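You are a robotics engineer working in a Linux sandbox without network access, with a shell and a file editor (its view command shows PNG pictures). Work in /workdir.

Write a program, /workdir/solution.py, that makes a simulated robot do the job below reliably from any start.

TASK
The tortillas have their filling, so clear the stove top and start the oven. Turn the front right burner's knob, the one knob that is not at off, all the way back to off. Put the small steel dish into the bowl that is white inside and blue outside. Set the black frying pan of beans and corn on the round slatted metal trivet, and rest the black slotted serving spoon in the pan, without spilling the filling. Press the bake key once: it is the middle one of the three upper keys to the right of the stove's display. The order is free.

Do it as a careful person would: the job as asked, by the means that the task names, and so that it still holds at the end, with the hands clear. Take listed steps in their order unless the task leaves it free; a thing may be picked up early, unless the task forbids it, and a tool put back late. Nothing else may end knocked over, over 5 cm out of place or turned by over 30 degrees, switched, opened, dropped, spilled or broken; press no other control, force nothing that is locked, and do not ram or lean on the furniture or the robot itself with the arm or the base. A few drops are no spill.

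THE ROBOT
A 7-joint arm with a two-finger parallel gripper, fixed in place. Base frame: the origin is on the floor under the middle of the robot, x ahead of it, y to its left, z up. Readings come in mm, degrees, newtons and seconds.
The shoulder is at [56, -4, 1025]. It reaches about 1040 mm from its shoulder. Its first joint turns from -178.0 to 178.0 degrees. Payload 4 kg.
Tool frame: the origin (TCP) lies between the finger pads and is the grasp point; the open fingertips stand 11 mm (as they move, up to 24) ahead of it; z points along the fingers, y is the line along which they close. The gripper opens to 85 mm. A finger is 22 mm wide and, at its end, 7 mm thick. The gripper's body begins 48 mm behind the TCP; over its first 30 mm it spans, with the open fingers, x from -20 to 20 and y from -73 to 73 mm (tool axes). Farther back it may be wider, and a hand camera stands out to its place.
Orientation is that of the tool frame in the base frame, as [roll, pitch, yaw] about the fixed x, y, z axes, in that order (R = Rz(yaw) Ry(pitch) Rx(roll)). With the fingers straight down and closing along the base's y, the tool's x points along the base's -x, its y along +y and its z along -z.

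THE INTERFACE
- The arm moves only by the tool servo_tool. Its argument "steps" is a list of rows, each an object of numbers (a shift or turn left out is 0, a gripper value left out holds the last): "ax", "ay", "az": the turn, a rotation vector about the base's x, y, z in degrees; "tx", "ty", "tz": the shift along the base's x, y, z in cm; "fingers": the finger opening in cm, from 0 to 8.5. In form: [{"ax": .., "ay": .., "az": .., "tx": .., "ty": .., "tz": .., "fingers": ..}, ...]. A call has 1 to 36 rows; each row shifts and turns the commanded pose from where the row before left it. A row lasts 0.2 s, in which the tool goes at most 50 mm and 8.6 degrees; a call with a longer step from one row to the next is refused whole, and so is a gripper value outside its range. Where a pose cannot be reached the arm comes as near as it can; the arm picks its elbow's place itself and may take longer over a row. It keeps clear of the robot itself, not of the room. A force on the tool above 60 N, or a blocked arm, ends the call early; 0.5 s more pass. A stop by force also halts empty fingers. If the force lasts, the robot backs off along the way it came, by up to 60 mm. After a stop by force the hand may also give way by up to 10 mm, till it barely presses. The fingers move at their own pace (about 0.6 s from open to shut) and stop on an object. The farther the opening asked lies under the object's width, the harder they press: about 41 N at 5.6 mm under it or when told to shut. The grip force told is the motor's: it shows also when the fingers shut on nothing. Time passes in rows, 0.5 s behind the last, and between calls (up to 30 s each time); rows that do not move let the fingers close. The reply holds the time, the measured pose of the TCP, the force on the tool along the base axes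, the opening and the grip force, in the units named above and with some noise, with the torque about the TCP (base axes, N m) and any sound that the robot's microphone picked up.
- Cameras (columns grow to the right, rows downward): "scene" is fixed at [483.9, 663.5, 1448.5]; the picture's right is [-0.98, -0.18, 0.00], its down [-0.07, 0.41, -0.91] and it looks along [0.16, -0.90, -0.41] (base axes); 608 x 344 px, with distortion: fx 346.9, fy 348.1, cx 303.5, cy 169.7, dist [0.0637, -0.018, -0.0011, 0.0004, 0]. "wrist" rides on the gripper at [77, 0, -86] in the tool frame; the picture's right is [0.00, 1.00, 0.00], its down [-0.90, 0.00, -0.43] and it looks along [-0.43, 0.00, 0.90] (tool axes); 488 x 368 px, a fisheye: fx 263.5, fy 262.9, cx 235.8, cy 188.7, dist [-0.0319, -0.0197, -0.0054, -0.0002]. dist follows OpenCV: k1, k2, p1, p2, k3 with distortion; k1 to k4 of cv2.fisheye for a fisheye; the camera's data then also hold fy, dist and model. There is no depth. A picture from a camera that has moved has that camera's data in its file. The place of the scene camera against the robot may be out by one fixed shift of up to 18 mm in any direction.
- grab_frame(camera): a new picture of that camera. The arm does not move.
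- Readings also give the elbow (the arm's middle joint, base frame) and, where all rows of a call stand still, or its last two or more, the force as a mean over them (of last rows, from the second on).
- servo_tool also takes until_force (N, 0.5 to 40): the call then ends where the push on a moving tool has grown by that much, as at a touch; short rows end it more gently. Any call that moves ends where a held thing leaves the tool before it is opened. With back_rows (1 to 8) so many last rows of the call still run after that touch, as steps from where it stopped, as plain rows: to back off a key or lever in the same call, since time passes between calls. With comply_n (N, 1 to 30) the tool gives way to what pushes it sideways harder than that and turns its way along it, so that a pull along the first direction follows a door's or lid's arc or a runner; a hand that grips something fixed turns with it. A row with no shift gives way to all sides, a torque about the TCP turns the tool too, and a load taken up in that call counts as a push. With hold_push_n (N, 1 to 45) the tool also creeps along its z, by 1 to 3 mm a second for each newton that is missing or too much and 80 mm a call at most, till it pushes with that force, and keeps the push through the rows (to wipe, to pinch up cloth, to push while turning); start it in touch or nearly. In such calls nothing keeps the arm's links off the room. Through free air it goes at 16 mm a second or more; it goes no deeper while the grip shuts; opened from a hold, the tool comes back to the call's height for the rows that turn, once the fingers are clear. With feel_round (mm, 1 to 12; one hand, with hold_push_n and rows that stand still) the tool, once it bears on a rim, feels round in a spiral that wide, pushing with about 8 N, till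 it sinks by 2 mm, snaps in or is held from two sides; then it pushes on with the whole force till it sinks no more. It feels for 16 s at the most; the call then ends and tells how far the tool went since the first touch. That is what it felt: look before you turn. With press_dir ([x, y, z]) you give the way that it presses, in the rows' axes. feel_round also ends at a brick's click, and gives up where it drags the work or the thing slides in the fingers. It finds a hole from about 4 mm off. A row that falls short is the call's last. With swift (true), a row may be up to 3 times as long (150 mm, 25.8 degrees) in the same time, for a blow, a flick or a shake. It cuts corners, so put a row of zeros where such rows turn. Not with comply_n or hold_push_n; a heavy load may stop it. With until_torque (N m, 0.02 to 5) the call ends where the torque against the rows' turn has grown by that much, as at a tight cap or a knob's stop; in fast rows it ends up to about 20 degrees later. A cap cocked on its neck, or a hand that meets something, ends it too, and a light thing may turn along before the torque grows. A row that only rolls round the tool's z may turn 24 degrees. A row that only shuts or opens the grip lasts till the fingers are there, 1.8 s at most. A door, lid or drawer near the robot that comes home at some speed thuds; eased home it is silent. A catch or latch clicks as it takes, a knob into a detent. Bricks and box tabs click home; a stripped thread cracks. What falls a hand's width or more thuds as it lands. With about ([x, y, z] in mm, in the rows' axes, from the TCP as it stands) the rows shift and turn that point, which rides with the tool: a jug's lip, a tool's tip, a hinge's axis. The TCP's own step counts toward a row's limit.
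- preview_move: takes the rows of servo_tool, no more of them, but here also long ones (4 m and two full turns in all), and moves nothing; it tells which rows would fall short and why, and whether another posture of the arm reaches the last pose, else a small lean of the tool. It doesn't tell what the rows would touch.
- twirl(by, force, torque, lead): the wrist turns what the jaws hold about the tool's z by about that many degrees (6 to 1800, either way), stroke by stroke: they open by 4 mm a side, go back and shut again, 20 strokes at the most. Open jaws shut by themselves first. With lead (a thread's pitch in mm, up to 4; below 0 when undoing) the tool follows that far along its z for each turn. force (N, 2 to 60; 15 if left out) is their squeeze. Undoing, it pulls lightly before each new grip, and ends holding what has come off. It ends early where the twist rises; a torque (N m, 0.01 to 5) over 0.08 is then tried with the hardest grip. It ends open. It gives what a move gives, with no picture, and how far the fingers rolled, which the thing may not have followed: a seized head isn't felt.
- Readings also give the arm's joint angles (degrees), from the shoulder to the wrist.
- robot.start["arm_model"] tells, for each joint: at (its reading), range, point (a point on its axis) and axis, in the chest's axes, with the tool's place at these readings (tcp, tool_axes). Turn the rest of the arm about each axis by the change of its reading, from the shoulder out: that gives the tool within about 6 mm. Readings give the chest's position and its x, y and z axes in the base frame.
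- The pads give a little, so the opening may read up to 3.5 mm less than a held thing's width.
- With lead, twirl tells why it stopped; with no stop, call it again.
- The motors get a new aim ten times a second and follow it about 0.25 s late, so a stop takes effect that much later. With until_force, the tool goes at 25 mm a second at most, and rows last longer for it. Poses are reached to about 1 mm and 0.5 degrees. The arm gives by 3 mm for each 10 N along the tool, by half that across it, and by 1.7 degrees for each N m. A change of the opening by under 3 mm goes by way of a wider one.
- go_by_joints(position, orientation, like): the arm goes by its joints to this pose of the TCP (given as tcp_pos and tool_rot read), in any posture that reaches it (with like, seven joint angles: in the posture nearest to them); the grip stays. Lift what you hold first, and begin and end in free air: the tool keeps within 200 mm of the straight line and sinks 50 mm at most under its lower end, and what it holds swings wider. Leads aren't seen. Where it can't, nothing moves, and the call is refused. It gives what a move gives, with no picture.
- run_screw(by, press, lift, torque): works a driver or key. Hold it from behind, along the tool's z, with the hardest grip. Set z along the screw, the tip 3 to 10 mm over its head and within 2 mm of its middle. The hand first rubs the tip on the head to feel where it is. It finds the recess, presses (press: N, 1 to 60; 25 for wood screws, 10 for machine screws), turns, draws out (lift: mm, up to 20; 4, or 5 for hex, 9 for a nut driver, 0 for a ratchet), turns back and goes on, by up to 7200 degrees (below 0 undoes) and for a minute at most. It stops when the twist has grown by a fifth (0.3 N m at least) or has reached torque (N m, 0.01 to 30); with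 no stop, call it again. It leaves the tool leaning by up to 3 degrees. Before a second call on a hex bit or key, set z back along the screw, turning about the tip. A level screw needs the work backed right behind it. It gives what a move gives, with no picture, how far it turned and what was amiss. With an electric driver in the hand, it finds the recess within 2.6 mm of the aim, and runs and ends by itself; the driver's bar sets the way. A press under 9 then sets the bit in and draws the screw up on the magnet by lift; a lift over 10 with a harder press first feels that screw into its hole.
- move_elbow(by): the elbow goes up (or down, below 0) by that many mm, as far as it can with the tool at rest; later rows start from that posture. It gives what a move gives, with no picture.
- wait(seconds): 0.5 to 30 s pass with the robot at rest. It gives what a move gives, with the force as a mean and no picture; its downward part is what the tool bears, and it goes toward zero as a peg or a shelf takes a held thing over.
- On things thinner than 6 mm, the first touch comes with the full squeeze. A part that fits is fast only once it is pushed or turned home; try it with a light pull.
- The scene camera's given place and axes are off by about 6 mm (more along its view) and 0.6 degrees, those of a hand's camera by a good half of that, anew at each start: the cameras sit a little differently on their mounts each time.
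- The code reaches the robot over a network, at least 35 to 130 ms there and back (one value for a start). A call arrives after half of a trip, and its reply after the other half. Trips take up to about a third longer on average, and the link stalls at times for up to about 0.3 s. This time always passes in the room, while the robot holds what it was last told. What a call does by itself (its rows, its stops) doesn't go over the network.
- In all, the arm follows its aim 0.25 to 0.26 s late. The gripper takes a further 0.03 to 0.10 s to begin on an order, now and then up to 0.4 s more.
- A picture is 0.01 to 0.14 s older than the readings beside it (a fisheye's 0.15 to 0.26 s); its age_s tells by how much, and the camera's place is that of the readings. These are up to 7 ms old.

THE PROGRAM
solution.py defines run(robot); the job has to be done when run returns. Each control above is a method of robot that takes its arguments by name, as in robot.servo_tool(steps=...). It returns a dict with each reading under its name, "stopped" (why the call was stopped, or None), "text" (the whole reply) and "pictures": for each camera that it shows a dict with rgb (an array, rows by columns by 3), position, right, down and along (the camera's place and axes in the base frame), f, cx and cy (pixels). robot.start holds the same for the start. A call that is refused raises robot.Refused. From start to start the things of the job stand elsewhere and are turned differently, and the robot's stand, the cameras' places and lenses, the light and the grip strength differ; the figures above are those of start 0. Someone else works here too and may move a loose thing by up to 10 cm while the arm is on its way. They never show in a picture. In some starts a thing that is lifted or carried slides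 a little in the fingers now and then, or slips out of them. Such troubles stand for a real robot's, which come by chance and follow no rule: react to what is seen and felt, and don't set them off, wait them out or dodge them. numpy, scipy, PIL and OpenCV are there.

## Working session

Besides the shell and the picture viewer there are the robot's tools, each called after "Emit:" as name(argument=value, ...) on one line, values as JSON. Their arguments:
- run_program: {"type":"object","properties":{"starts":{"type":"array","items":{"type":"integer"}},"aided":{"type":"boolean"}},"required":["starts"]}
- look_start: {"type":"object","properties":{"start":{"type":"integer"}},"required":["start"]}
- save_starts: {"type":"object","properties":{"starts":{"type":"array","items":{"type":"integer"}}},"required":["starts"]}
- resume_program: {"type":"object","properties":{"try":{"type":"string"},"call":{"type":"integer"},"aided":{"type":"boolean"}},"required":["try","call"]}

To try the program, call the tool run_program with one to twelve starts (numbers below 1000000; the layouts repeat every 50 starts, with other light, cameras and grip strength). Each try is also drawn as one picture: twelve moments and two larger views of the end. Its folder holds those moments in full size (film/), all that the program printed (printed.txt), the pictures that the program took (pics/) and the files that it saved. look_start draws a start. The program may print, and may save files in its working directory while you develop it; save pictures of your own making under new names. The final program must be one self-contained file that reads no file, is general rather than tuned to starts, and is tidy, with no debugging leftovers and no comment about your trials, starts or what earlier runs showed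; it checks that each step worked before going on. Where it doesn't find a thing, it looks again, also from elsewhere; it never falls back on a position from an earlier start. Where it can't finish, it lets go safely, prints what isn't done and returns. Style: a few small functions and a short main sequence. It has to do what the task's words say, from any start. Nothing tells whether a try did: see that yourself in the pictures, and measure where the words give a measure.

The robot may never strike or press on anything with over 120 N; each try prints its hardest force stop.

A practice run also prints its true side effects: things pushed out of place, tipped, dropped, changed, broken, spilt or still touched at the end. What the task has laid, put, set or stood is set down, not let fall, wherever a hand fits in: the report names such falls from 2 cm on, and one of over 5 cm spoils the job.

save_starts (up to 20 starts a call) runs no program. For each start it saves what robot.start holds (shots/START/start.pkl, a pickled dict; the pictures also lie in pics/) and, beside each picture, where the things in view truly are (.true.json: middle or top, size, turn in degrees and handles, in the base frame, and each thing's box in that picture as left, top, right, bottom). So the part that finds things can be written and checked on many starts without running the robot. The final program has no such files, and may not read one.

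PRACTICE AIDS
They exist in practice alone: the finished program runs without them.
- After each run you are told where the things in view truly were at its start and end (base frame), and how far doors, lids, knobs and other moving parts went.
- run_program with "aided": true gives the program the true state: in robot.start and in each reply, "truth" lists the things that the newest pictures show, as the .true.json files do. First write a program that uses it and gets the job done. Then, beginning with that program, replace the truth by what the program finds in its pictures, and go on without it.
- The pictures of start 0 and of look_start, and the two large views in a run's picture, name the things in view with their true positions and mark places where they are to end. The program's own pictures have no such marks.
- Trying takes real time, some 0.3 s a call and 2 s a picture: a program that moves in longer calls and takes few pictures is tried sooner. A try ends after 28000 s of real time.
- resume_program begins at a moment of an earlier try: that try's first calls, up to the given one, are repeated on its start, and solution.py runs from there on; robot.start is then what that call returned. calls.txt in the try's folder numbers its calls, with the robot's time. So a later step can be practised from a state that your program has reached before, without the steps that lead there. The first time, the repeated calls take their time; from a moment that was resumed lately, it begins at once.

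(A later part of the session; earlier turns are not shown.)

```bash
cd /workdir; tail -c +27700 tab.txt | cut -c1-170; python3 - <<'E'
import cv2,numpy as np
for cam,name in(('scene','m_scene'),('wrist','m_wrist')):
  for k in range(2):
    ims=[cv2.imread(f'shots/{s}/pics/000_{cam}.png') for s in range(k*12,k*12+12)]
    for i,im in enumerate(ims): cv2.putText(im,str(i+k*12),(5,25),0,0.9,(0,255,255),2)
    cv2.imwrite(f'/tmp/{name}{k}.png',np.vstack([np.hstack(ims[i*3:i*3+3]) for i in range(4)]))
E
```

```text
7.0 tilt=0 foot_top_z=[913.0, 947.0] handles=[[527.0, -573.0, 929.0]]
   18 centre=[530.0, -615.0, 930.0] size=[346.0, 82.0, 32.0] yaw=-90.0 tilt=0 foot_top_z=[913.0, 947.0] handles=[[530.0, -510.0, 929.0]]
   19 centre=[580.0, -565.0, 930.0] size=[346.0, 82.0, 32.0] yaw=-90.0 tilt=0 foot_top_z=[913.0, 947.0] handles=[[580.0, -460.0, 929.0]]
   20 centre=[580.0, -565.0, 930.0] size=[346.0, 82.0, 32.0] yaw=-90.0 tilt=0 foot_top_z=[913.0, 947.0] handles=[[580.0, -460.0, 929.0]]
   21 centre=[810.0, 82.0, 930.0] size=[346.0, 82.0, 32.0] yaw=-45.0 tilt=0 foot_top_z=[913.0, 947.0] handles=[[735.0, 156.0, 929.0]]
   22 centre=[630.0, -315.0, 930.0] size=[346.0, 82.0, 32.0] yaw=-90.0 tilt=0 foot_top_z=[913.0, 947.0] handles=[[630.0, -210.0, 929.0]]
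   23 centre=[294.0, -527.0, 930.0] size=[346.0, 82.0, 32.0] yaw=-135.0 tilt=0 foot_top_z=[913.0, 947.0] handles=[[368.0, -452.0, 929.0]]
   24 centre=[810.0, 81.0, 930.0] size=[346.0, 82.0, 32.0] yaw=-45.0 tilt=0 foot_top_z=[913.0, 947.0] handles=[[735.0, 156.0, 929.0]]
   25 centre=[650.0, -564.0, 930.0] size=[346.0, 82.0, 32.0] yaw=-106.0 tilt=0 foot_top_z=[913.0, 947.0] handles=[[679.0, -463.0, 929.0]]
   26 centre=[630.0, -565.0, 930.0] size=[346.0, 82.0, 32.0] yaw=-90.0 tilt=0 foot_top_z=[913.0, 947.0] handles=[[630.0, -460.0, 929.0]]
   27 centre=[580.0, -565.0, 930.0] size=[346.0, 82.0, 32.0] yaw=-90.0 tilt=0 foot_top_z=[913.0, 947.0] handles=[[580.0, -460.0, 929.0]]
   28 centre=[630.0, -515.0, 930.0] size=[346.0, 82.0, 32.0] yaw=-90.0 tilt=0 foot_top_z=[913.0, 947.0] handles=[[630.0, -410.0, 929.0]]
   29 centre=[630.0, -515.0, 930.0] size=[346.0, 82.0, 32.0] yaw=-90.0 tilt=0 foot_top_z=[913.0, 947.0] handles=[[630.0, -410.0, 929.0]]
   30 centre=[580.0, -265.0, 930.0] size=[346.0, 82.0, 32.0] yaw=-90.0 tilt=0 foot_top_z=[913.0, 947.0] handles=[[580.0, -160.0, 929.0]]
   31 centre=[810.0, 81.0, 930.0] size=[346.0, 82.0, 32.0] yaw=-45.0 tilt=0 foot_top_z=[913.0, 947.0] handles=[[735.0, 156.0, 929.0]]
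   32 centre=[739.0, 152.0, 930.0] size=[346.0, 82.0, 32.0] yaw=-45.0 tilt=0 foot_top_z=[913.0, 947.0] handles=[[665.0, 226.0, 929.0]]
   33 centre=[580.0, -565.0, 930.0] size=[346.0, 82.0, 32.0] yaw=-90.0 tilt=0 foot_top_z=[913.0, 947.0] handles=[[580.0, -460.0, 929.0]]
   34 centre=[580.0, -565.0, 930.0] size=[346.0, 82.0, 32.0] yaw=-90.0 tilt=0 foot_top_z=[913.0, 947.0] handles=[[580.0, -460.0, 929.0]]
   35 centre=[739.0, 152.0, 930.0] size=[346.0, 82.0, 32.0] yaw=-45.0 tilt=0 foot_top_z=[913.0, 947.0] handles=[[665.0, 226.0, 929.0]]
   36 centre=[630.0, -565.0, 930.0] size=[346.0, 82.0, 32.0] yaw=-90.0 tilt=0 foot_top_z=[913.0, 947.0] handles=[[630.0, -460.0, 929.0]]
   37 centre=[530.0, -615.0, 930.0] size=[346.0, 82.0, 32.0] yaw=-90.0 tilt=0 foot_top_z=[913.0, 947.0] handles=[[530.0, -510.0, 929.0]]
   38 centre=[810.0, 82.0, 930.0] size=[346.0, 82.0, 32.0] yaw=-45.0 tilt=0 foot_top_z=[913.0, 947.0] handles=[[735.0, 156.0, 929.0]]
   39 centre=[810.0, 82.0, 930.0] size=[346.0, 82.0, 32.0] yaw=-45.0 tilt=0 foot_top_z=[913.0, 947.0] handles=[[735.0, 156.0, 929.0]]
bake key
   0 centre=[960.0, 85.0, 1144.0] handles=[[959.0, 85.0, 1144.0]] axis=[0.98, 0.0, -0.21] now=-0.0
   1 centre=[960.0, 85.0, 1144.0] handles=[[959.0, 85.0, 1144.0]] axis=[0.98, 0.0, -0.21] now=-0.0
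   2 centre=[960.0, 285.0, 1144.0] handles=[[959.0, 285.0, 1144.0]] axis=[0.98, 0.0, -0.21] now=-0.0
   3 centre=[619.0, 739.0, 1144.0] handles=[[618.0, 738.0, 1144.0]] axis=[0.69, 0.69, -0.21] now=-0.0
   4 centre=[619.0, 739.0, 1144.0] handles=[[618.0, 738.0, 1144.0]] axis=[0.69, 0.69, -0.21] now=-0.0
   8 centre=[960.0, 285.0, 1144.0] handles=[[959.0, 285.0, 1144.0]] axis=[0.98, 0.0, -0.21] now=-0.0
   9 centre=[960.0, 85.0, 1144.0] handles=[[959.0, 85.0, 1144.0]] axis=[0.98, 0.0, -0.21] now=-0.0
   13 centre=[654.0, 633.0, 1144.0] handles=[[653.0, 632.0, 1144.0]] axis=[0.69, 0.69, -0.21] now=-0.0
   16 centre=[548.0, 810.0, 1144.0] handles=[[547.0, 809.0, 1144.0]] axis=[0.69, 0.69, -0.21] now=-0.0
   20 centre=[910.0, 35.0, 1144.0] handles=[[909.0, 35.0, 1144.0]] axis=[0.98, 0.0, -0.21] now=-0.0
   21 centre=[618.0, 740.0, 1144.0] handles=[[617.0, 739.0, 1144.0]] axis=[0.69, 0.69, -0.21] now=-0.0
   22 centre=[960.0, 285.0, 1144.0] handles=[[959.0, 285.0, 1144.0]] axis=[0.98, 0.0, -0.21] now=-0.0
   23 centre=[952.0, -336.0, 1144.0] handles=[[951.0, -335.0, 1144.0]] axis=[0.69, -0.69, -0.21] now=-0.0
   24 centre=[619.0, 739.0, 1144.0] handles=[[618.0, 738.0, 1144.0]] axis=[0.69, 0.69, -0.21] now=-0.0
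   25 centre=[1010.0, 235.0, 1144.0] handles=[[1009.0, 235.0, 1144.0]] axis=[0.98, 0.0, -0.21] now=-0.0
   27 centre=[910.0, 35.0, 1144.0] handles=[[909.0, 35.0, 1144.0]] axis=[0.98, 0.0, -0.21] now=-0.0
   29 centre=[960.0, 85.0, 1144.0] handles=[[959.0, 85.0, 1144.0]] axis=[0.98, 0.0, -0.21] now=-0.0
   30 centre=[910.0, 335.0, 1144.0] handles=[[909.0, 335.0, 1144.0]] axis=[0.98, 0.0, -0.21] now=-0.0
   32 centre=[548.0, 810.0, 1144.0] handles=[[547.0, 809.0, 1144.0]] axis=[0.69, 0.69, -0.21] now=-0.0
   34 centre=[910.0, 35.0, 1144.0] handles=[[909.0, 35.0, 1144.0]] axis=[0.98, 0.0, -0.21] now=-0.0
   35 centre=[548.0, 810.0, 1144.0] handles=[[547.0, 809.0, 1144.0]] axis=[0.69, 0.69, -0.21] now=-0.0
   38 centre=[618.0, 740.0, 1144.0] handles=[[617.0, 739.0, 1144.0]] axis=[0.69, 0.69, -0.21] now=-0.0
   39 centre=[618.0, 740.0, 1144.0] handles=[[617.0, 739.0, 1144.0]] axis=[0.69, 0.69, -0.21] now=-0.0
leftover bowl
   1 top=[424.0, -828.0, 923.0] size=[54.0, 54.0] yaw=13.0
   2 top=[373.0, -718.0, 923.0] size=[54.0, 54.0] yaw=131.0
   5 top=[329.0, -761.0, 923.0] size=[54.0, 54.0] yaw=-146.0
   7 top=[943.0, -398.0, 923.0] size=[54.0, 54.0] yaw=-89.0
   8 top=[465.0, -710.0, 923.0] size=[54.0, 54.0] yaw=52.0
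   9 top=[458.0, -691.0, 923.0] size=[54.0, 54.0] yaw=79.0
   10 top=[423.0, -722.0, 923.0] size=[54.0, 54.0] yaw=-22.0
   11 top=[405.0, -701.0, 923.0] size=[54.0, 54.0] yaw=-80.0
   12 top=[410.0, -791.0, 923.0] size=[54.0, 54.0] yaw=115.0
   14 top=[502.0, -849.0, 923.0] size=[54.0, 54.0] yaw=75.0
   15 top=[316.0, -840.0, 923.0] size=[54.0, 54.0] yaw=-67.0
   17 top=[329.0, -851.0, 923.0] size=[54.0, 54.0] yaw=3.0
   18 top=[366.0, -843.0, 923.0] size=[54.0, 54.0] yaw=124.0
   19 top=[418.0, -821.0, 923.0] size=[54.0, 54.0] yaw=51.0
   20 top=[394.0, -812.0, 923.0] size=[54.0, 54.0] yaw=-159.0
   21 top=[948.0, -364.0, 923.0] size=[54.0, 54.0] yaw=-24.0
   26 top=[419.0, -695.0, 923.0] size=[54.0, 54.0] yaw=-173.0
   28 top=[398.0, -855.0, 923.0] size=[54.0, 54.0] yaw=-106.0
   30 top=[350.0, -701.0, 923.0] size=[54.0, 54.0] yaw=-148.0
   33 top=[380.0, -673.0, 923.0] size=[54.0, 54.0] yaw=-114.0
   34 top=[482.0, -867.0, 923.0] size=[54.0, 54.0] yaw=104.0
   36 top=[371.0, -730.0, 923.0] size=[54.0, 54.0] yaw=112.0
   37 top=[310.0, -788.0, 923.0] size=[54.0, 54.0] yaw=-168.0
front tortilla
   1 centre=[539.0, 348.0, 951.0] corners=[[655.0, 396.0, 951.0], [491.0, 463.0, 951.0], [435.0, 279.0, 951.0], [609.0, 244.0, 951.0]] top_z=952.0
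   6 centre=[539.0, 248.0, 951.0] corners=[[655.0, 296.0, 951.0], [491.0, 364.0, 951.0], [435.0, 179.0, 951.0], [609.0, 144.0, 951.0]] top_z=952.0
   10 centre=[489.0, 298.0, 951.0] corners=[[605.0, 346.0, 951.0], [441.0, 413.0, 951.0], [385.0, 229.0, 951.0], [559.0, 194.0, 951.0]] top_z=952.0
   12 centre=[489.0, 298.0, 951.0] corners=[[605.0, 346.0, 951.0], [441.0, 413.0, 951.0], [385.0, 229.0, 951.0], [559.0, 194.0, 951.0]] top_z=952.0
   15 centre=[439.0, 248.0, 951.0] corners=[[555.0, 296.0, 951.0], [391.0, 364.0, 951.0], [335.0, 179.0, 951.0], [509.0, 144.0, 951.0]] top_z=952.0
   17 centre=[489.0, 298.0, 951.0] corners=[[605.0, 346.0, 951.0], [441.0, 414.0, 951.0], [385.0, 229.0, 951.0], [559.0, 194.0, 951.0]] top_z=952.0
   19 centre=[489.0, 298.0, 951.0] corners=[[605.0, 346.0, 951.0], [441.0, 414.0, 951.0], [385.0, 229.0, 951.0], [559.0, 194.0, 951.0]] top_z=952.0
   37 centre=[439.0, 248.0, 951.0] corners=[[555.0, 296.0, 951.0], [391.0, 364.0, 951.0], [335.0, 179.0, 951.0], [509.0, 144.0, 951.0]] top_z=952.0
back right burner knob
   2 centre=[371.0, 174.0, 838.0] handles=[[358.0, 174.0, 839.0]] axis=[-0.99, 0.0, 0.13] pivot=[383.0, 174.0, 836.0] now=0.0
   3 centre=[281.0, 244.0, 838.0] handles=[[271.0, 235.0, 839.0]] axis=[-0.7, -0.7, 0.13] pivot=[289.0, 252.0, 836.0] now=0.0
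   4 centre=[281.0, 244.0, 838.0] handles=[[271.0, 235.0, 839.0]] axis=[-0.7, -0.7, 0.13] pivot=[289.0, 252.0, 836.0] now=0.0
   6 centre=[371.0, -126.0, 838.0] handles=[[358.0, -126.0, 839.0]] axis=[-0.99, 0.0, 0.13] pivot=[383.0, -126.0, 836.0] now=0.0
   8 centre=[371.0, 174.0, 838.0] handles=[[358.0, 174.0, 839.0]] axis=[-0.99, 0.0, 0.13] pivot=[383.0, 174.0, 836.0] now=0.0
   13 centre=[316.0, 138.0, 838.0] handles=[[307.0, 129.0, 839.0]] axis=[-0.7, -0.7, 0.13] pivot=[324.0, 146.0, 836.0] now=0.0
   14 centre=[321.0, -76.0, 838.0] handles=[[308.0, -76.0, 839.0]] axis=[-0.99, 0.0, 0.13] pivot=[333.0, -76.0, 836.0] now=0.0
   15 centre=[271.0, -126.0, 838.0] handles=[[258.0, -126.0, 839.0]] axis=[-0.99, 0.0, 0.13] pivot=[283.0, -126.0, 836.0] now=0.0
   17 centre=[321.0, -76.0, 838.0] handles=[[308.0, -76.0, 839.0]] axis=[-0.99, 0.0, 0.13] pivot=[333.0, -76.0, 836.0] now=0.0
   18 centre=[271.0, -126.0, 838.0] handles=[[258.0, -126.0, 839.0]] axis=[-0.99, 0.0, 0.13] pivot=[283.0, -126.0, 836.0] now=0.0
   19 centre=[321.0, -76.0, 838.0] handles=[[308.0, -76.0, 839.0]] axis=[-0.99, 0.0, 0.13] pivot=[333.0, -76.0, 836.0] now=0.0
   20 centre=[321.0, -76.0, 838.0] handles=[[308.0, -76.0, 839.0]] axis=[-0.99, 0.0, 0.13] pivot=[333.0, -76.0, 836.0] now=0.0
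   23 centre=[456.0, 2.0, 838.0] handles=[[447.0, 11.0, 839.0]] axis=[-0.7, 0.7, 0.13] pivot=[464.0, -6.0, 836.0] now=0.0
   24 centre=[281.0, 244.0, 838.0] handles=[[271.0, 235.0, 839.0]] axis=[-0.7, -0.7, 0.13] pivot=[289.0, 252.0, 836.0] now=0.0
   27 centre=[321.0, -76.0, 838.0] handles=[[308.0, -76.0, 839.0]] axis=[-0.99, 0.0, 0.13] pivot=[333.0, -76.0, 836.0] now=0.0
   28 centre=[371.0, -26.0, 838.0] handles=[[358.0, -26.0, 839.0]] axis=[-0.99, 0.0, 0.13] pivot=[383.0, -26.0, 836.0] now=0.0
   32 centre=[210.0, 315.0, 838.0] handles=[[201.0, 305.0, 839.0]] axis=[-0.7, -0.7, 0.13] pivot=[218.0, 323.0, 836.0] now=0.0
   34 centre=[321.0, -76.0, 838.0] handles=[[308.0, -76.0, 839.0]] axis=[-0.99, 0.0, 0.13] pivot=[333.0, -76.0, 836.0] now=0.0
   35 centre=[210.0, 315.0, 838.0] handles=[[201.0, 305.0, 839.0]] axis=[-0.7, -0.7, 0.13] pivot=[218.0, 323.0, 836.0] now=0.0
   37 centre=[271.0, -126.0, 838.0] handles=[[258.0, -126.0, 839.0]] axis=[-0.99, 0.0, 0.13] pivot=[283.0, -126.0, 836.0] now=0.0
right grate
   5 centre=[614.0, -147.0, 927.0] size=[242.0, 474.0, 38.0] yaw=-90.0 tilt=0 foot_top_z=[908.0, 946.0]
   6 centre=[664.0, -147.0, 927.0] size=[242.0, 474.0, 38.0] yaw=-90.0 tilt=0 foot_top_z=[908.0, 946.0]
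   14 centre=[614.0, -97.0, 927.0] size=[242.0, 474.0, 38.0] yaw=-90.0 tilt=0 foot_top_z=[908.0, 946.0]
   15 centre=[564.0, -147.0, 927.0] size=[242.0, 474.0, 38.0] yaw=-90.0 tilt=0 foot_top_z=[908.0, 946.0]
   17 centre=[614.0, -97.0, 927.0] size=[242.0, 474.0, 38.0] yaw=-90.0 tilt=0 foot_top_z=[908.0, 946.0]
   18 centre=[564.0, -147.0, 927.0] size=[242.0, 474.0, 38.0] yaw=-90.0 tilt=0 foot_top_z=[908.0, 946.0]
   19 centre=[614.0, -97.0, 927.0] size=[242.0, 474.0, 38.0] yaw=-90.0 tilt=0 foot_top_z=[908.0, 946.0]
   20 centre=[614.0, -97.0, 927.0] size=[242.0, 474.0, 38.0] yaw=-90.0 tilt=0 foot_top_z=[908.0, 946.0]
   23 centre=[649.0, -220.0, 927.0] size=[242.0, 474.0, 38.0] yaw=-135.0 tilt=0 foot_top_z=[908.0, 946.0]
   34 centre=[614.0, -97.0, 927.0] size=[242.0, 474.0, 38.0] yaw=-90.0 tilt=0 foot_top_z=[908.0, 946.0]
   37 centre=[564.0, -147.0, 927.0] size=[242.0, 474.0, 38.0] yaw=-90.0 tilt=0 foot_top_z=[908.0, 946.0]
back left burner knob
   6 centre=[371.0, 226.0, 838.0] handles=[[358.0, 226.0, 839.0]] axis=[-0.99, 0.0, 0.13] pivot=[383.0, 226.0, 836.0] now=0.0
   15 centre=[271.0, 226.0, 838.0] handles=[[258.0, 226.0, 839.0]] axis=[-0.99, 0.0, 0.13] pivot=[283.0, 226.0, 836.0] now=0.0
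   17 centre=[321.0, 276.0, 838.0] handles=[[308.0, 276.0, 839.0]] axis=[-0.99, 0.0, 0.13] pivot=[333.0, 276.0, 836.0] now=0.0
   19 centre=[321.0, 276.0, 838.0] handles=[[308.0, 276.0, 839.0]] axis=[-0.99, 0.0, 0.13] pivot=[333.0, 276.0, 836.0] now=0.0
   37 centre=[271.0, 226.0, 838.0] handles=[[258.0, 226.0, 839.0]] axis=[-0.99, 0.0, 0.13] pivot=[283.0, 226.0, 836.0] now=0.0
baking sheet
   6 centre=[632.0, 256.0, 959.0] size=[312.0, 501.0, 25.0] yaw=-90.0 tilt=0 foot_top_z=[946.0, 971.0]
   12 centre=[582.0, 306.0, 959.0] size=[312.0, 501.0, 25.0] yaw=-90.0 tilt=0 foot_top_z=[946.0, 971.0]
   15 centre=[532.0, 256.0, 959.0] size=[312.0, 501.0, 25.0] yaw=-90.0 tilt=0 foot_top_z=[946.0, 971.0]
   17 centre=[582.0, 306.0, 959.0] size=[312.0, 501.0, 25.0] yaw=-90.0 tilt=0 foot_top_z=[946.0, 971.0]
   19 centre=[582.0, 306.0, 959.0] size=[312.0, 501.0, 25.0] yaw=-90.0 tilt=0 foot_top_z=[946.0, 971.0]
   37 centre=[532.0, 256.0, 959.0] size=[312.0, 501.0, 25.0] yaw=-90.0 tilt=0 foot_top_z=[946.0, 971.0]
front left burner knob
   6 centre=[371.0, 305.0, 838.0] handles=[[358.0, 305.0, 839.0]] axis=[-0.99, 0.0, 0.13] pivot=[383.0, 305.0, 836.0] now=0.0
   17 centre=[321.0, 355.0, 838.0] handles=[[308.0, 355.0, 839.0]] axis=[-0.99, 0.0, 0.13] pivot=[333.0, 355.0, 836.0] now=0.0
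   19 centre=[321.0, 355.0, 838.0] handles=[[308.0, 355.0, 839.0]] axis=[-0.99, 0.0, 0.13] pivot=[333.0, 355.0, 836.0] now=0.0
   37 centre=[271.0, 305.0, 838.0] handles=[[258.0, 305.0, 839.0]] axis=[-0.99, 0.0, 0.13] pivot=[283.0, 305.0, 836.0] now=0.0
left grate
   6 centre=[664.0, 247.0, 927.0] size=[242.0, 474.0, 38.0] yaw=-90.0 tilt=0 foot_top_z=[908.0, 946.0]
   15 centre=[564.0, 247.0, 927.0] size=[242.0, 474.0, 38.0] yaw=-90.0 tilt=0 foot_top_z=[908.0, 946.0]
   17 centre=[614.0, 297.0, 927.0] size=[242.0, 474.0, 38.0] yaw=-90.0 tilt=0 foot_top_z=[908.0, 946.0]
   19 centre=[614.0, 297.0, 927.0] size=[242.0, 474.0, 38.0] yaw=-90.0 tilt=0 foot_top_z=[908.0, 946.0]
   37 centre=[564.0, 247.0, 927.0] size=[242.0, 474.0, 38.0] yaw=-90.0 tilt=0 foot_top_z=[908.0, 946.0]
top drawer
   13 centre=[734.0, -101.0, 778.0] handles=[[559.0, -276.0, 795.0]] axis=[-0.71, -0.71, 0.0] now=0.0
   32 centre=[628.0, 76.0, 778.0] handles=[[453.0, -99.0, 795.0]] axis=[-0.71, -0.71, 0.0] now=0.0
   35 centre=[628.0, 76.0, 778.0] handles=[[453.0, -99.0, 795.0]] axis=[-0.71, -0.71, 0.0] now=0.0
back right burner cap
   15 centre=[682.0, -147.0, 930.0] size=[86.0, 86.0, 8.0] yaw=-90.0 tilt=0 foot_top_z=[926.0, 934.0]
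   17 centre=[732.0, -97.0, 930.0] size=[86.0, 86.0, 8.0] yaw=-90.0 tilt=0 foot_top_z=[926.0, 934.0]
   19 centre=[732.0, -97.0, 930.0] size=[86.0, 86.0, 8.0] yaw=-90.0 tilt=0 foot_top_z=[926.0, 934.0]
   37 centre=[682.0, -147.0, 930.0] size=[86.0, 86.0, 8.0] yaw=-90.0 tilt=0 foot_top_z=[926.0, 934.0]
back tortilla
   15 centre=[634.0, 242.0, 952.0] corners=[[754.0, 266.0, 951.0], [587.0, 356.0, 952.0], [522.0, 196.0, 953.0], [657.0, 124.0, 951.0]] top_z=954.0
   19 centre=[684.0, 292.0, 952.0] corners=[[804.0, 316.0, 951.0], [637.0, 406.0, 952.0], [572.0, 246.0, 953.0], [707.0, 174.0, 951.0]] top_z=954.0
   37 centre=[634.0, 242.0, 952.0] corners=[[754.0, 266.0, 951.0], [587.0, 356.0, 952.0], [522.0, 196.0, 953.0], [657.0, 124.0, 951.0]] top_z=954.0
purple knitted towel
   23 centre=[389.0, 1.0, 695.0] corners=[[353.0, -54.0, 773.0], [442.0, 38.0, 643.0], [424.0, 55.0, 608.0], [335.0, -34.0, 774.0]] top_z=789.0
```

View /tmp/m_scene0.png

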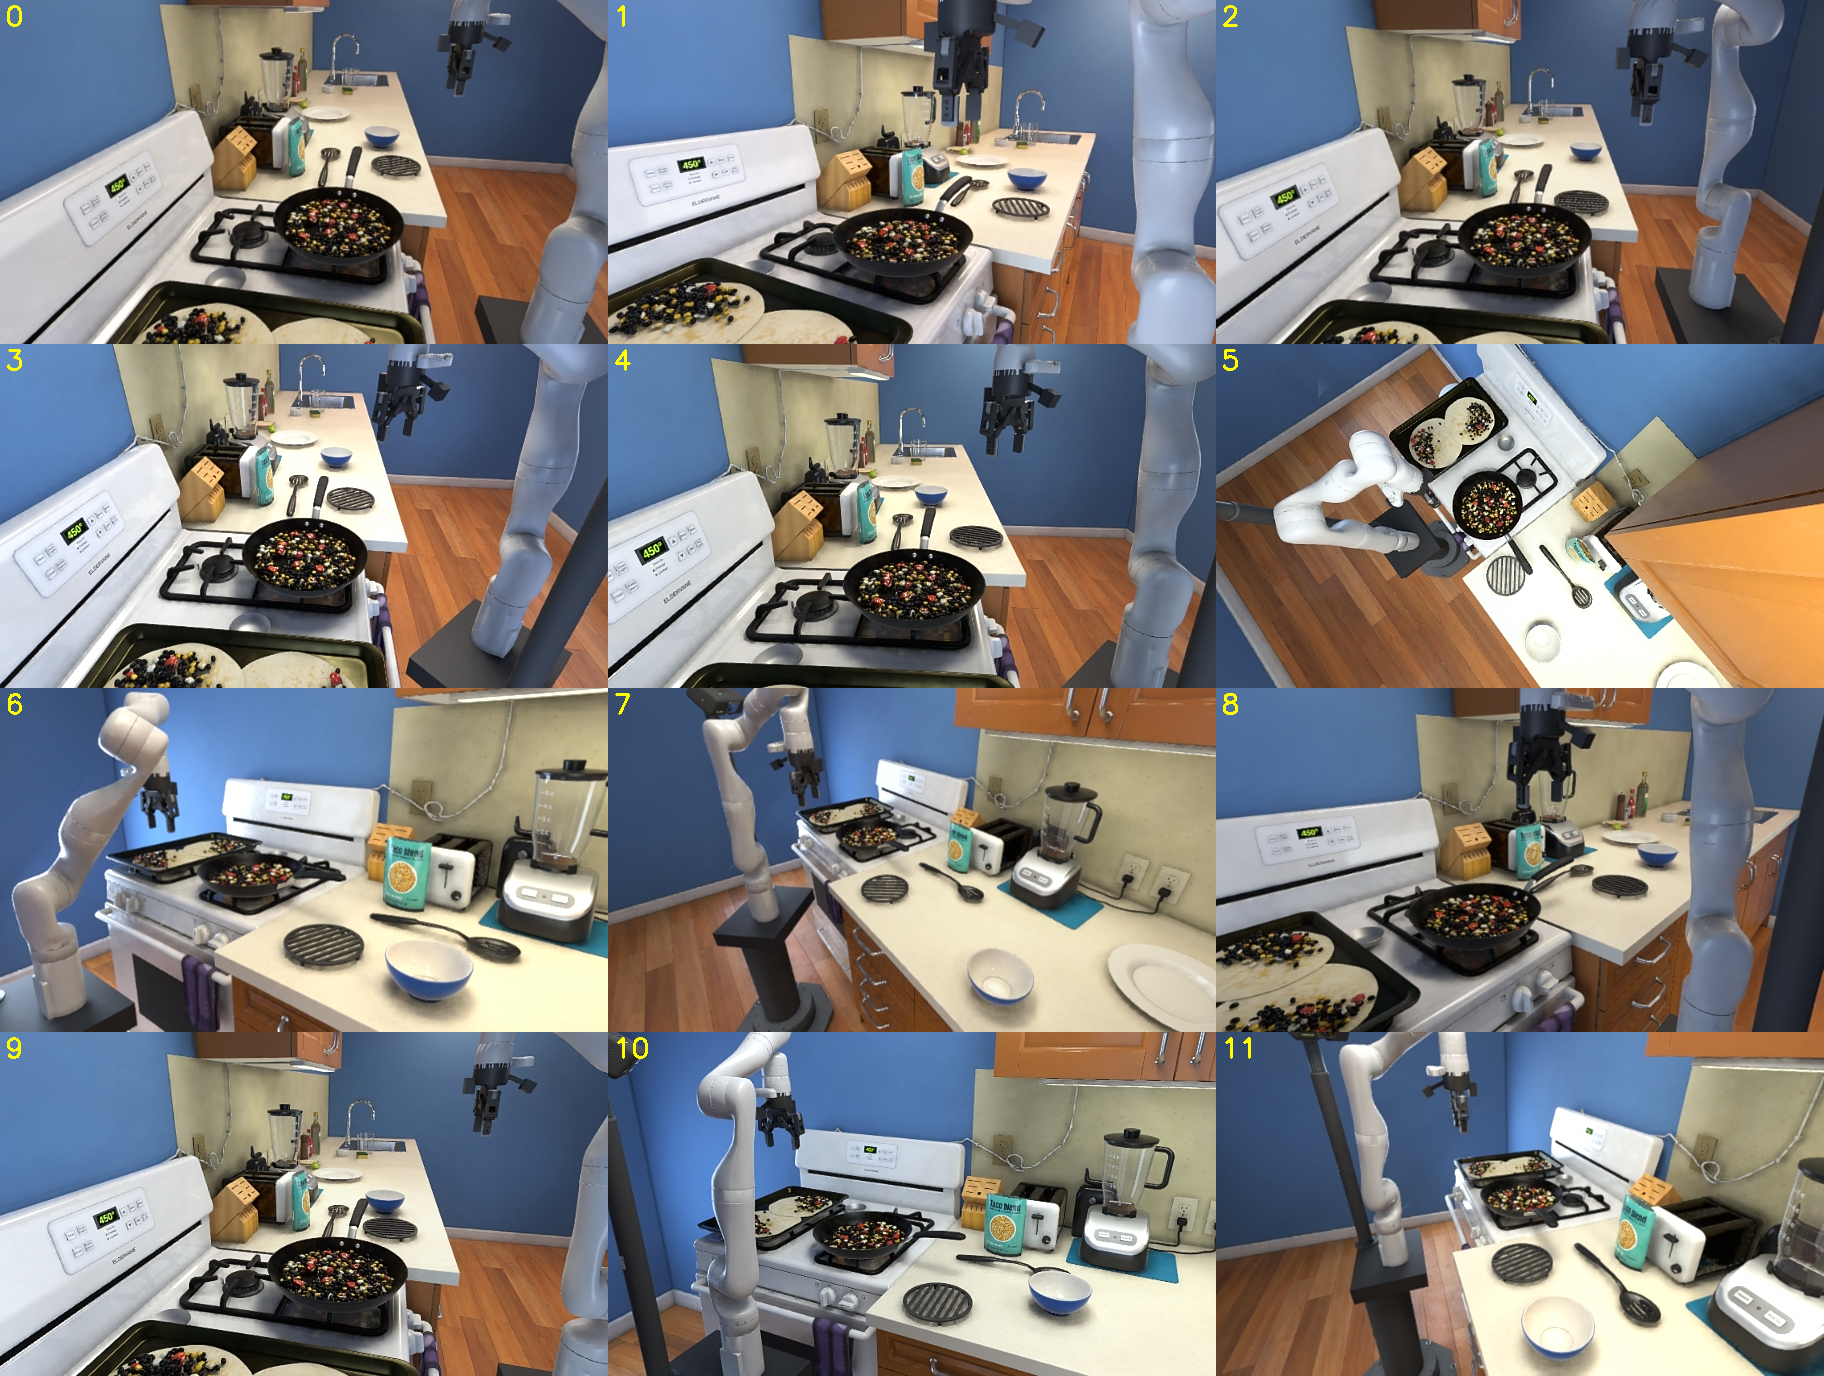

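View /tmp/m_wrist0.png

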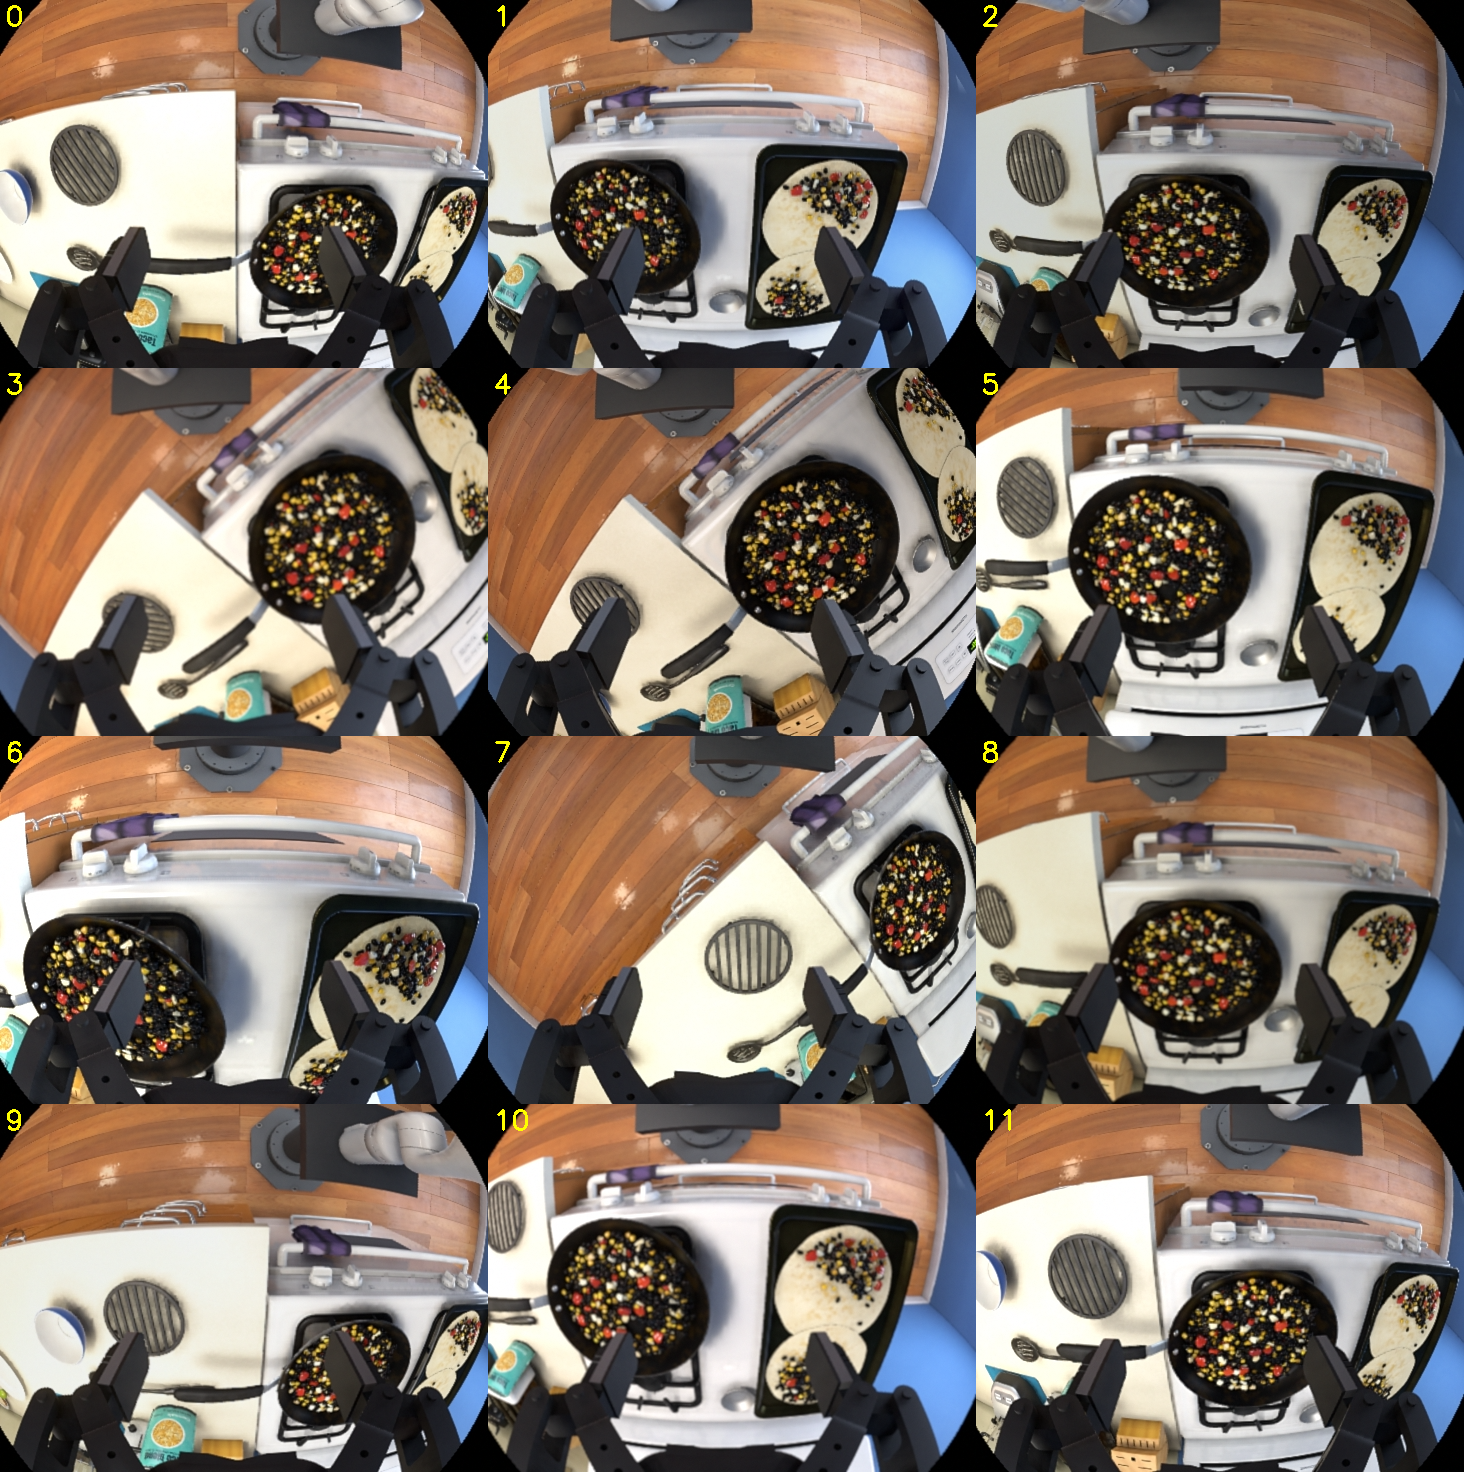

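```bash
cd /workdir
cat > base.py <<'E'
import numpy as np, cv2
from scipy.spatial.transform import Rotation as Rot

def unit(v):
    v=np.asarray(v,float); return v/np.linalg.norm(v)
def frame(z,x):
    z=unit(z); x=np.asarray(x,float); x=unit(x-z*(x@z)); return np.column_stack([x,np.cross(z,x),z])
def Rz(a): return Rot.from_euler('z',a,degrees=True).as_matrix()
def rot(axis,a): return Rot.from_rotvec(unit(axis)*np.radians(a)).as_matrix()
def rpy(R): return [float(a) for a in Rot.from_matrix(R).as_euler('xyz',degrees=True)]
def pose(r): return np.array(r['tcp_pos'],float), Rot.from_euler('xyz',r['tool_rot'],degrees=True).as_matrix()

def project(cam,P):
    d=np.asarray(P,float)-cam['position']
    x,y,z=d@cam['right'],d@cam['down'],d@cam['along']
    k=cam['dist']
    if cam['model']=='fisheye':
        r=np.hypot(x,y)+1e-9; t=np.arctan2(r,z); t2=t*t
        s=t*(1+t2*(k[0]+t2*(k[1]+t2*(k[2]+t2*k[3]))))/r
        s=np.where(t<1.25,s,1e3); u,v=x*s,y*s
    else:
        z=np.maximum(z,1e-3); a,b=x/z,y/z; r2=np.minimum(a*a+b*b,2.5); s=1+k[0]*r2+k[1]*r2*r2+k[4]*r2**3
        u=a*s+2*k[2]*a*b+k[3]*(r2+2*a*a); v=b*s+k[2]*(r2+2*b*b)+2*k[3]*a*b
    return np.stack([cam['cx']+cam['f']*u,cam['cy']+cam['fy']*v],-1)
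def ray(cam,px):
    K=np.array([[cam['f'],0,cam['cx']],[0,cam['fy'],cam['cy']],[0,0,1.]])
    p=np.asarray(px,float).reshape(-1,1,2)
    n=(cv2.fisheye.undistortPoints(p,K,np.array(cam['dist'],float)) if cam['model']=='fisheye' else cv2.undistortPoints(p,K,np.array(cam['dist'],float))).reshape(-1,2)
    d=n[:,:1]*cam['right']+n[:,1:]*cam['down']+cam['along']
    return d/np.linalg.norm(d,axis=1,keepdims=True)
def rectify(cam,o,ex,ey,w,h,s=1.0):
    u,v=np.meshgrid((np.arange(w)-(w-1)/2)*s,(np.arange(h)-(h-1)/2)*s)
    m=project(cam,np.asarray(o,float)+u[...,None]*np.asarray(ex,float)+v[...,None]*np.asarray(ey,float)).astype(np.float32)
    return cv2.remap(cam['rgb'],m,None,cv2.INTER_CUBIC)

class Arm:
    def __init__(s,robot): s.robot=robot; s.r=robot.start
    def pose(s): return pose(s.r)
    def move(s,p=None,R=None,fingers=None,step=40,turn=8,**kw):
        p0,R0=s.pose(); p=p0 if p is None else np.asarray(p,float); R=R0 if R is None else R
        w=Rot.from_matrix(R@R0.T).as_rotvec(degrees=True); d=p-p0
        n=max(1,int(np.ceil(max(np.linalg.norm(d)/step,np.linalg.norm(w)/turn))))
        row=dict(zip(('tx','ty','tz','ax','ay','az'),map(float,np.r_[d/10,w]/n)))
        if fingers is not None: row['fingers']=fingers/10
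        while n>0:
            s.r=s.robot.servo_tool(steps=[row]*min(n,36),**kw); n-=36
            if s.r['stopped']: print('stopped:',s.r['stopped']); break
        return s.r
    def grip(s,w):
        s.r=s.robot.servo_tool(steps=[{'fingers':w/10}]); return s.r
    def look(s,cam='wrist'):
        r=s.robot.grab_frame(camera=cam); s.last=r; return r['pictures'][cam]
E
cat > explore1.py <<'E'
import pickle
def run(robot):
    A=Arm(robot); out=[]
    T={t['name']:t for t in robot.start['truth']}
    print(list(T))
    def shot(n):
        c=A.look(); out.append((n,c,A.r['tcp_pos'],A.r['tool_rot'],A.r['gripper_width'],A.last.get('truth')))
        print(n,A.r['clock'],A.r['tcp_pos'],A.r['tool_rot'],A.r['joint angles'],A.r['force'])
    def view(n,campos,target,up):
        # camera at campos looking at target
        al=unit(np.array(target,float)-campos); u=np.array(up,float); u=unit(u-al*(u@al))
        z=0.903*al+0.43*u; x=-0.43*al+0.903*u
        R=frame(z,x); p=np.array(campos)-R@np.array([77,0,-86.])
        A.move(p,R); shot(n)
    r=A.move(A.pose()[0]+[0,0,10]); print(r['text']); print(r.keys(), r['pictures'].keys() if r.get('pictures') else None)
    view('counter',[450,-500,1400],[450,-500,915],[-1,0,0])
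    view('bowl',[400,-720,1250],[400,-780,915],[-1,0,0])
    view('spoon',[600,-560,1230],[630,-560,915],[-1,0,0])
    view('handle',[530,-320,1280],[530,-320,915],[-1,0,0])
    view('handle_side',[330,-400,1200],[530,-320,1030],[-1,0,0])
    view('pan',[551,-60,1330],[551,-60,915],[-1,0,0])
    view('knob',[300,-105,1130],[350,-105,838],[-1,0,0])
    view('dish',[700,145,1250],[700,145,915],[-1,0,0])
    view('dish2',[680,145,1120],[768,145,915],[-1,0,0])
    A.grip(0); shot('closed')
    A.move([700,100,1200])
    A.move([750,85,1189],frame([0.98,0,-0.21],[0,0,-1])); shot('key')
    A.move([880,85,1161]); shot('key2')
    A.move([930,85,1150]); shot('key3')
    A.move([750,85,1189])
    pickle.dump(out,open('out.pkl','wb'))
E
cat base.py explore1.py > solution.py
```

```text
(no output)
```

Emit:
run_program(starts=[0], aided=true)

```text
start 0: the program ran to its end; ended at 27 s after 29 calls; force stops 0; side effects: none; picture: runs/004_start0/film.png
truly, at the start (base frame, mm): front right burner knob middle [371.0, -105.0, 838.0], turned to 90.0 degrees (shut 0.0, open 180.0); small steel dish middle [768.0, 145.0, 924.0], turned -164.0 degrees; frying pan middle [551.0, -150.0, 999.0], turned -90.0 degrees; trivet middle [377.0, -551.0, 924.0], turned 31.0 degrees; black slotted spoon middle [630.0, -515.0, 930.0], turned -90.0 degrees; bake key middle [960.0, 85.0, 1144.0], slid to -0.0 (shut 0.0, open 2.0)
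truly, at the end (base frame, mm): front right burner knob middle [371.0, -105.0, 838.0], turned to 90.0 degrees (shut 0.0, open 180.0); small steel dish middle [768.0, 145.0, 924.0], turned -164.0 degrees; frying pan middle [551.0, -150.0, 999.0], turned -90.0 degrees; trivet middle [377.0, -551.0, 924.0], turned 31.0 degrees; black slotted spoon middle [630.0, -515.0, 930.0], turned -90.0 degrees; bake key middle [960.0, 85.0, 1144.0], slid to -0.0 (shut 0.0, open 2.0); up arrow key middle [960.0, 110.0, 1143.0], slid to -0.0 (shut 0.0, open 2.0); broil key middle [961.0, 60.0, 1145.0], slid to -0.0 (shut 0.0, open 2.0); off key middle [954.0, 81.0, 1115.0], slid to -0.0 (shut 0.0, open 2.0); down arrow key middle [954.0, 106.0, 1114.0], slid to -0.0 (shut 0.0, open 2.0); key lock key middle [954.0, 57.0, 1116.0], slid to -0.0 (shut 0.0, open 2.0); oven light key middle [961.0, 212.0, 1145.0], slid to -0.0 (shut 0.0, open 2.0); keep warm key middle [954.0, 211.0, 1115.0], slid to -0.0 (shut 0.0, open 2.0); timer key middle [960.0, 236.0, 1144.0], slid to -0.0 (shut 0.0, open 2.0); clock key middle [954.0, 235.0, 1114.0], slid to -0.0 (shut 0.0, open 2.0); back right burner cap middle [782.0, -47.0, 930.0], turned -90.0 degrees
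truly, parts that move: front right burner knob turns from 0 (shut) to 180 (open) degrees: 90 at the start, 90 to 90 on the way, 90 at the end; bake key slides from 0 (shut) to 2 (open) mm: -0 at the start, -0 to -0 on the way, -0 at the end; top drawer slides from 0 (shut) to 475 (open) mm: 0 at the start, 0 to 0 on the way, 0 at the end; browning dial turns from 0 (shut) to 240 (open) degrees: 100 at the start, 100 to 100 on the way, 100 at the end; back right burner knob turns from 0 (shut) to 180 (open) degrees: 0 at the start, 0 to 0 on the way, 0 at the end; key lock key slides from 0 (shut) to 2 (open) mm: -0 at the start, -0 to -0 on the way, -0 at the end; off key slides from 0 (shut) to 2 (open) mm: -0 at the start, -0 to -0 on the way, -0 at the end; down arrow key slides from 0 (shut) to 2 (open) mm: -0 at the start, -0 to -0 on the way, -0 at the end
['front right burner knob', 'small steel dish', 'frying pan', 'trivet', 'black slotted spoon', 'bake key']
clock: 0.9
tcp_pos: [294.3, -233.8, 1279.6]
tool_rot: [-179.9, 0.1, -180.0]
force: [-0.4, 0.3, 0.2]
moment: [0.01, 0.0, 0.03]
gripper_width: 85.4
grasp_force: 0.1
joint angles: [-46.0, 7.2, -1.1, 55.0, 0.1, 117.7, -135.0]
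elbow: [90.2, -40.9, 1441.3]
out of reach, approached as far as the arm can: row 1 (row 1: joint 6 at its end (1 is at the shoulder); short by 9.0 mm and 0.0 degrees)
joints allow a turn about the tool's z of: [40.0, -310.0]
chest position: [-0.1, -0.0, 1024.8]
chest axes: [[1.0, 0.0, 0.0], [0.0, 1.0, 0.0], [0.0, 0.0, 1.0]]
dict_keys(['stopped', 'text', 'clock', 'tcp_pos', 'tool_rot', 'force', 'moment', 'gripper_width', 'grasp_force', 'joint angles', 'elbow', 'out of reach, approached as far as the arm can', "joints allow a turn about the tool's z of", 'chest position', 'chest axes', 'truth', 'pictures']) None
counter 1.8 [297.7, -239.4, 1279.3] [-179.5, 0.2, 180.0] [-45.9, 7.8, -1.0, 54.4, 0.4, 117.4, -134.8] [-0.7, 0.3, -0.1]
bowl 3.6 [321.0, -331.2, 1253.5] [-177.4, -4.4, 179.4] [-37.8, 20.4, 20.9, 43.3, -2.4, 117.7, -124.1] [-0.3, -0.8, 0.1]
spoon 4.8 [334.6, -340.0, 1247.1] [-176.8, -4.7, 179.4] [-42.2, 22.2, 10.8, 41.3, 1.9, 117.3, -127.5] [0.5, 0.4, 0.7]
handle 5.8 [344.5, -337.9, 1242.6] [-176.7, -5.2, 179.4] [-40.9, 23.0, 10.8, 41.0, 2.2, 117.1, -128.6] [-0.3, 0.2, -0.1]
handle_side 7.8 [430.9, -379.6, 1153.4] [153.0, 19.0, 170.8] [-61.7, 37.7, 3.3, 41.9, -34.3, 110.6, -129.6] [-0.1, 0.3, 1.1]
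pan 10.1 [498.1, -235.9, 1182.1] [166.1, -0.2, 177.5] [-41.3, 36.1, -18.2, 33.3, -2.3, 117.7, -157.7] [-0.2, 0.3, 0.5]
knob 12.5 [354.4, -105.7, 1025.7] [-179.9, -15.3, 179.8] [-32.0, 14.5, -20.6, 96.7, 8.1, 84.8, -170.6] [0.2, -0.5, 0.6]
dish 14.7 [544.8, 23.1, 1083.1] [179.9, -20.6, -180.0] [8.9, 42.2, 19.4, 42.1, -11.5, 117.7, -175.5] [0.8, 0.0, -0.1]
dish2 15.9 [583.0, 46.8, 1072.3] [179.9, -16.6, -179.8] [12.7, 46.8, 29.3, 35.2, -20.1, 117.7, -175.4] [-0.3, -0.7, 0.3]
closed 17.5 [582.6, 46.2, 1072.2] [179.9, -16.5, -179.8] [12.7, 46.7, 29.3, 35.5, -20.0, 117.5, -175.3] [0.2, -0.3, -0.3]
key 22.1 [750.4, 83.9, 1190.4] [178.9, 78.0, 178.7] [20.0, 18.3, 10.2, 104.6, -26.2, -22.0, -161.0] [-0.7, 0.2, 0.2]
key2 23.8 [881.3, 84.4, 1159.2] [179.9, 78.2, 179.9] [9.1, 35.7, -0.1, 81.5, -30.9, -17.6, -152.1] [0.1, 0.4, 0.0]
key3 25.0 [928.6, 86.2, 1151.1] [179.8, 78.2, 179.8] [10.0, 42.1, 2.9, 70.8, -34.4, -12.9, -149.9] [0.2, -0.4, 0.1]
```

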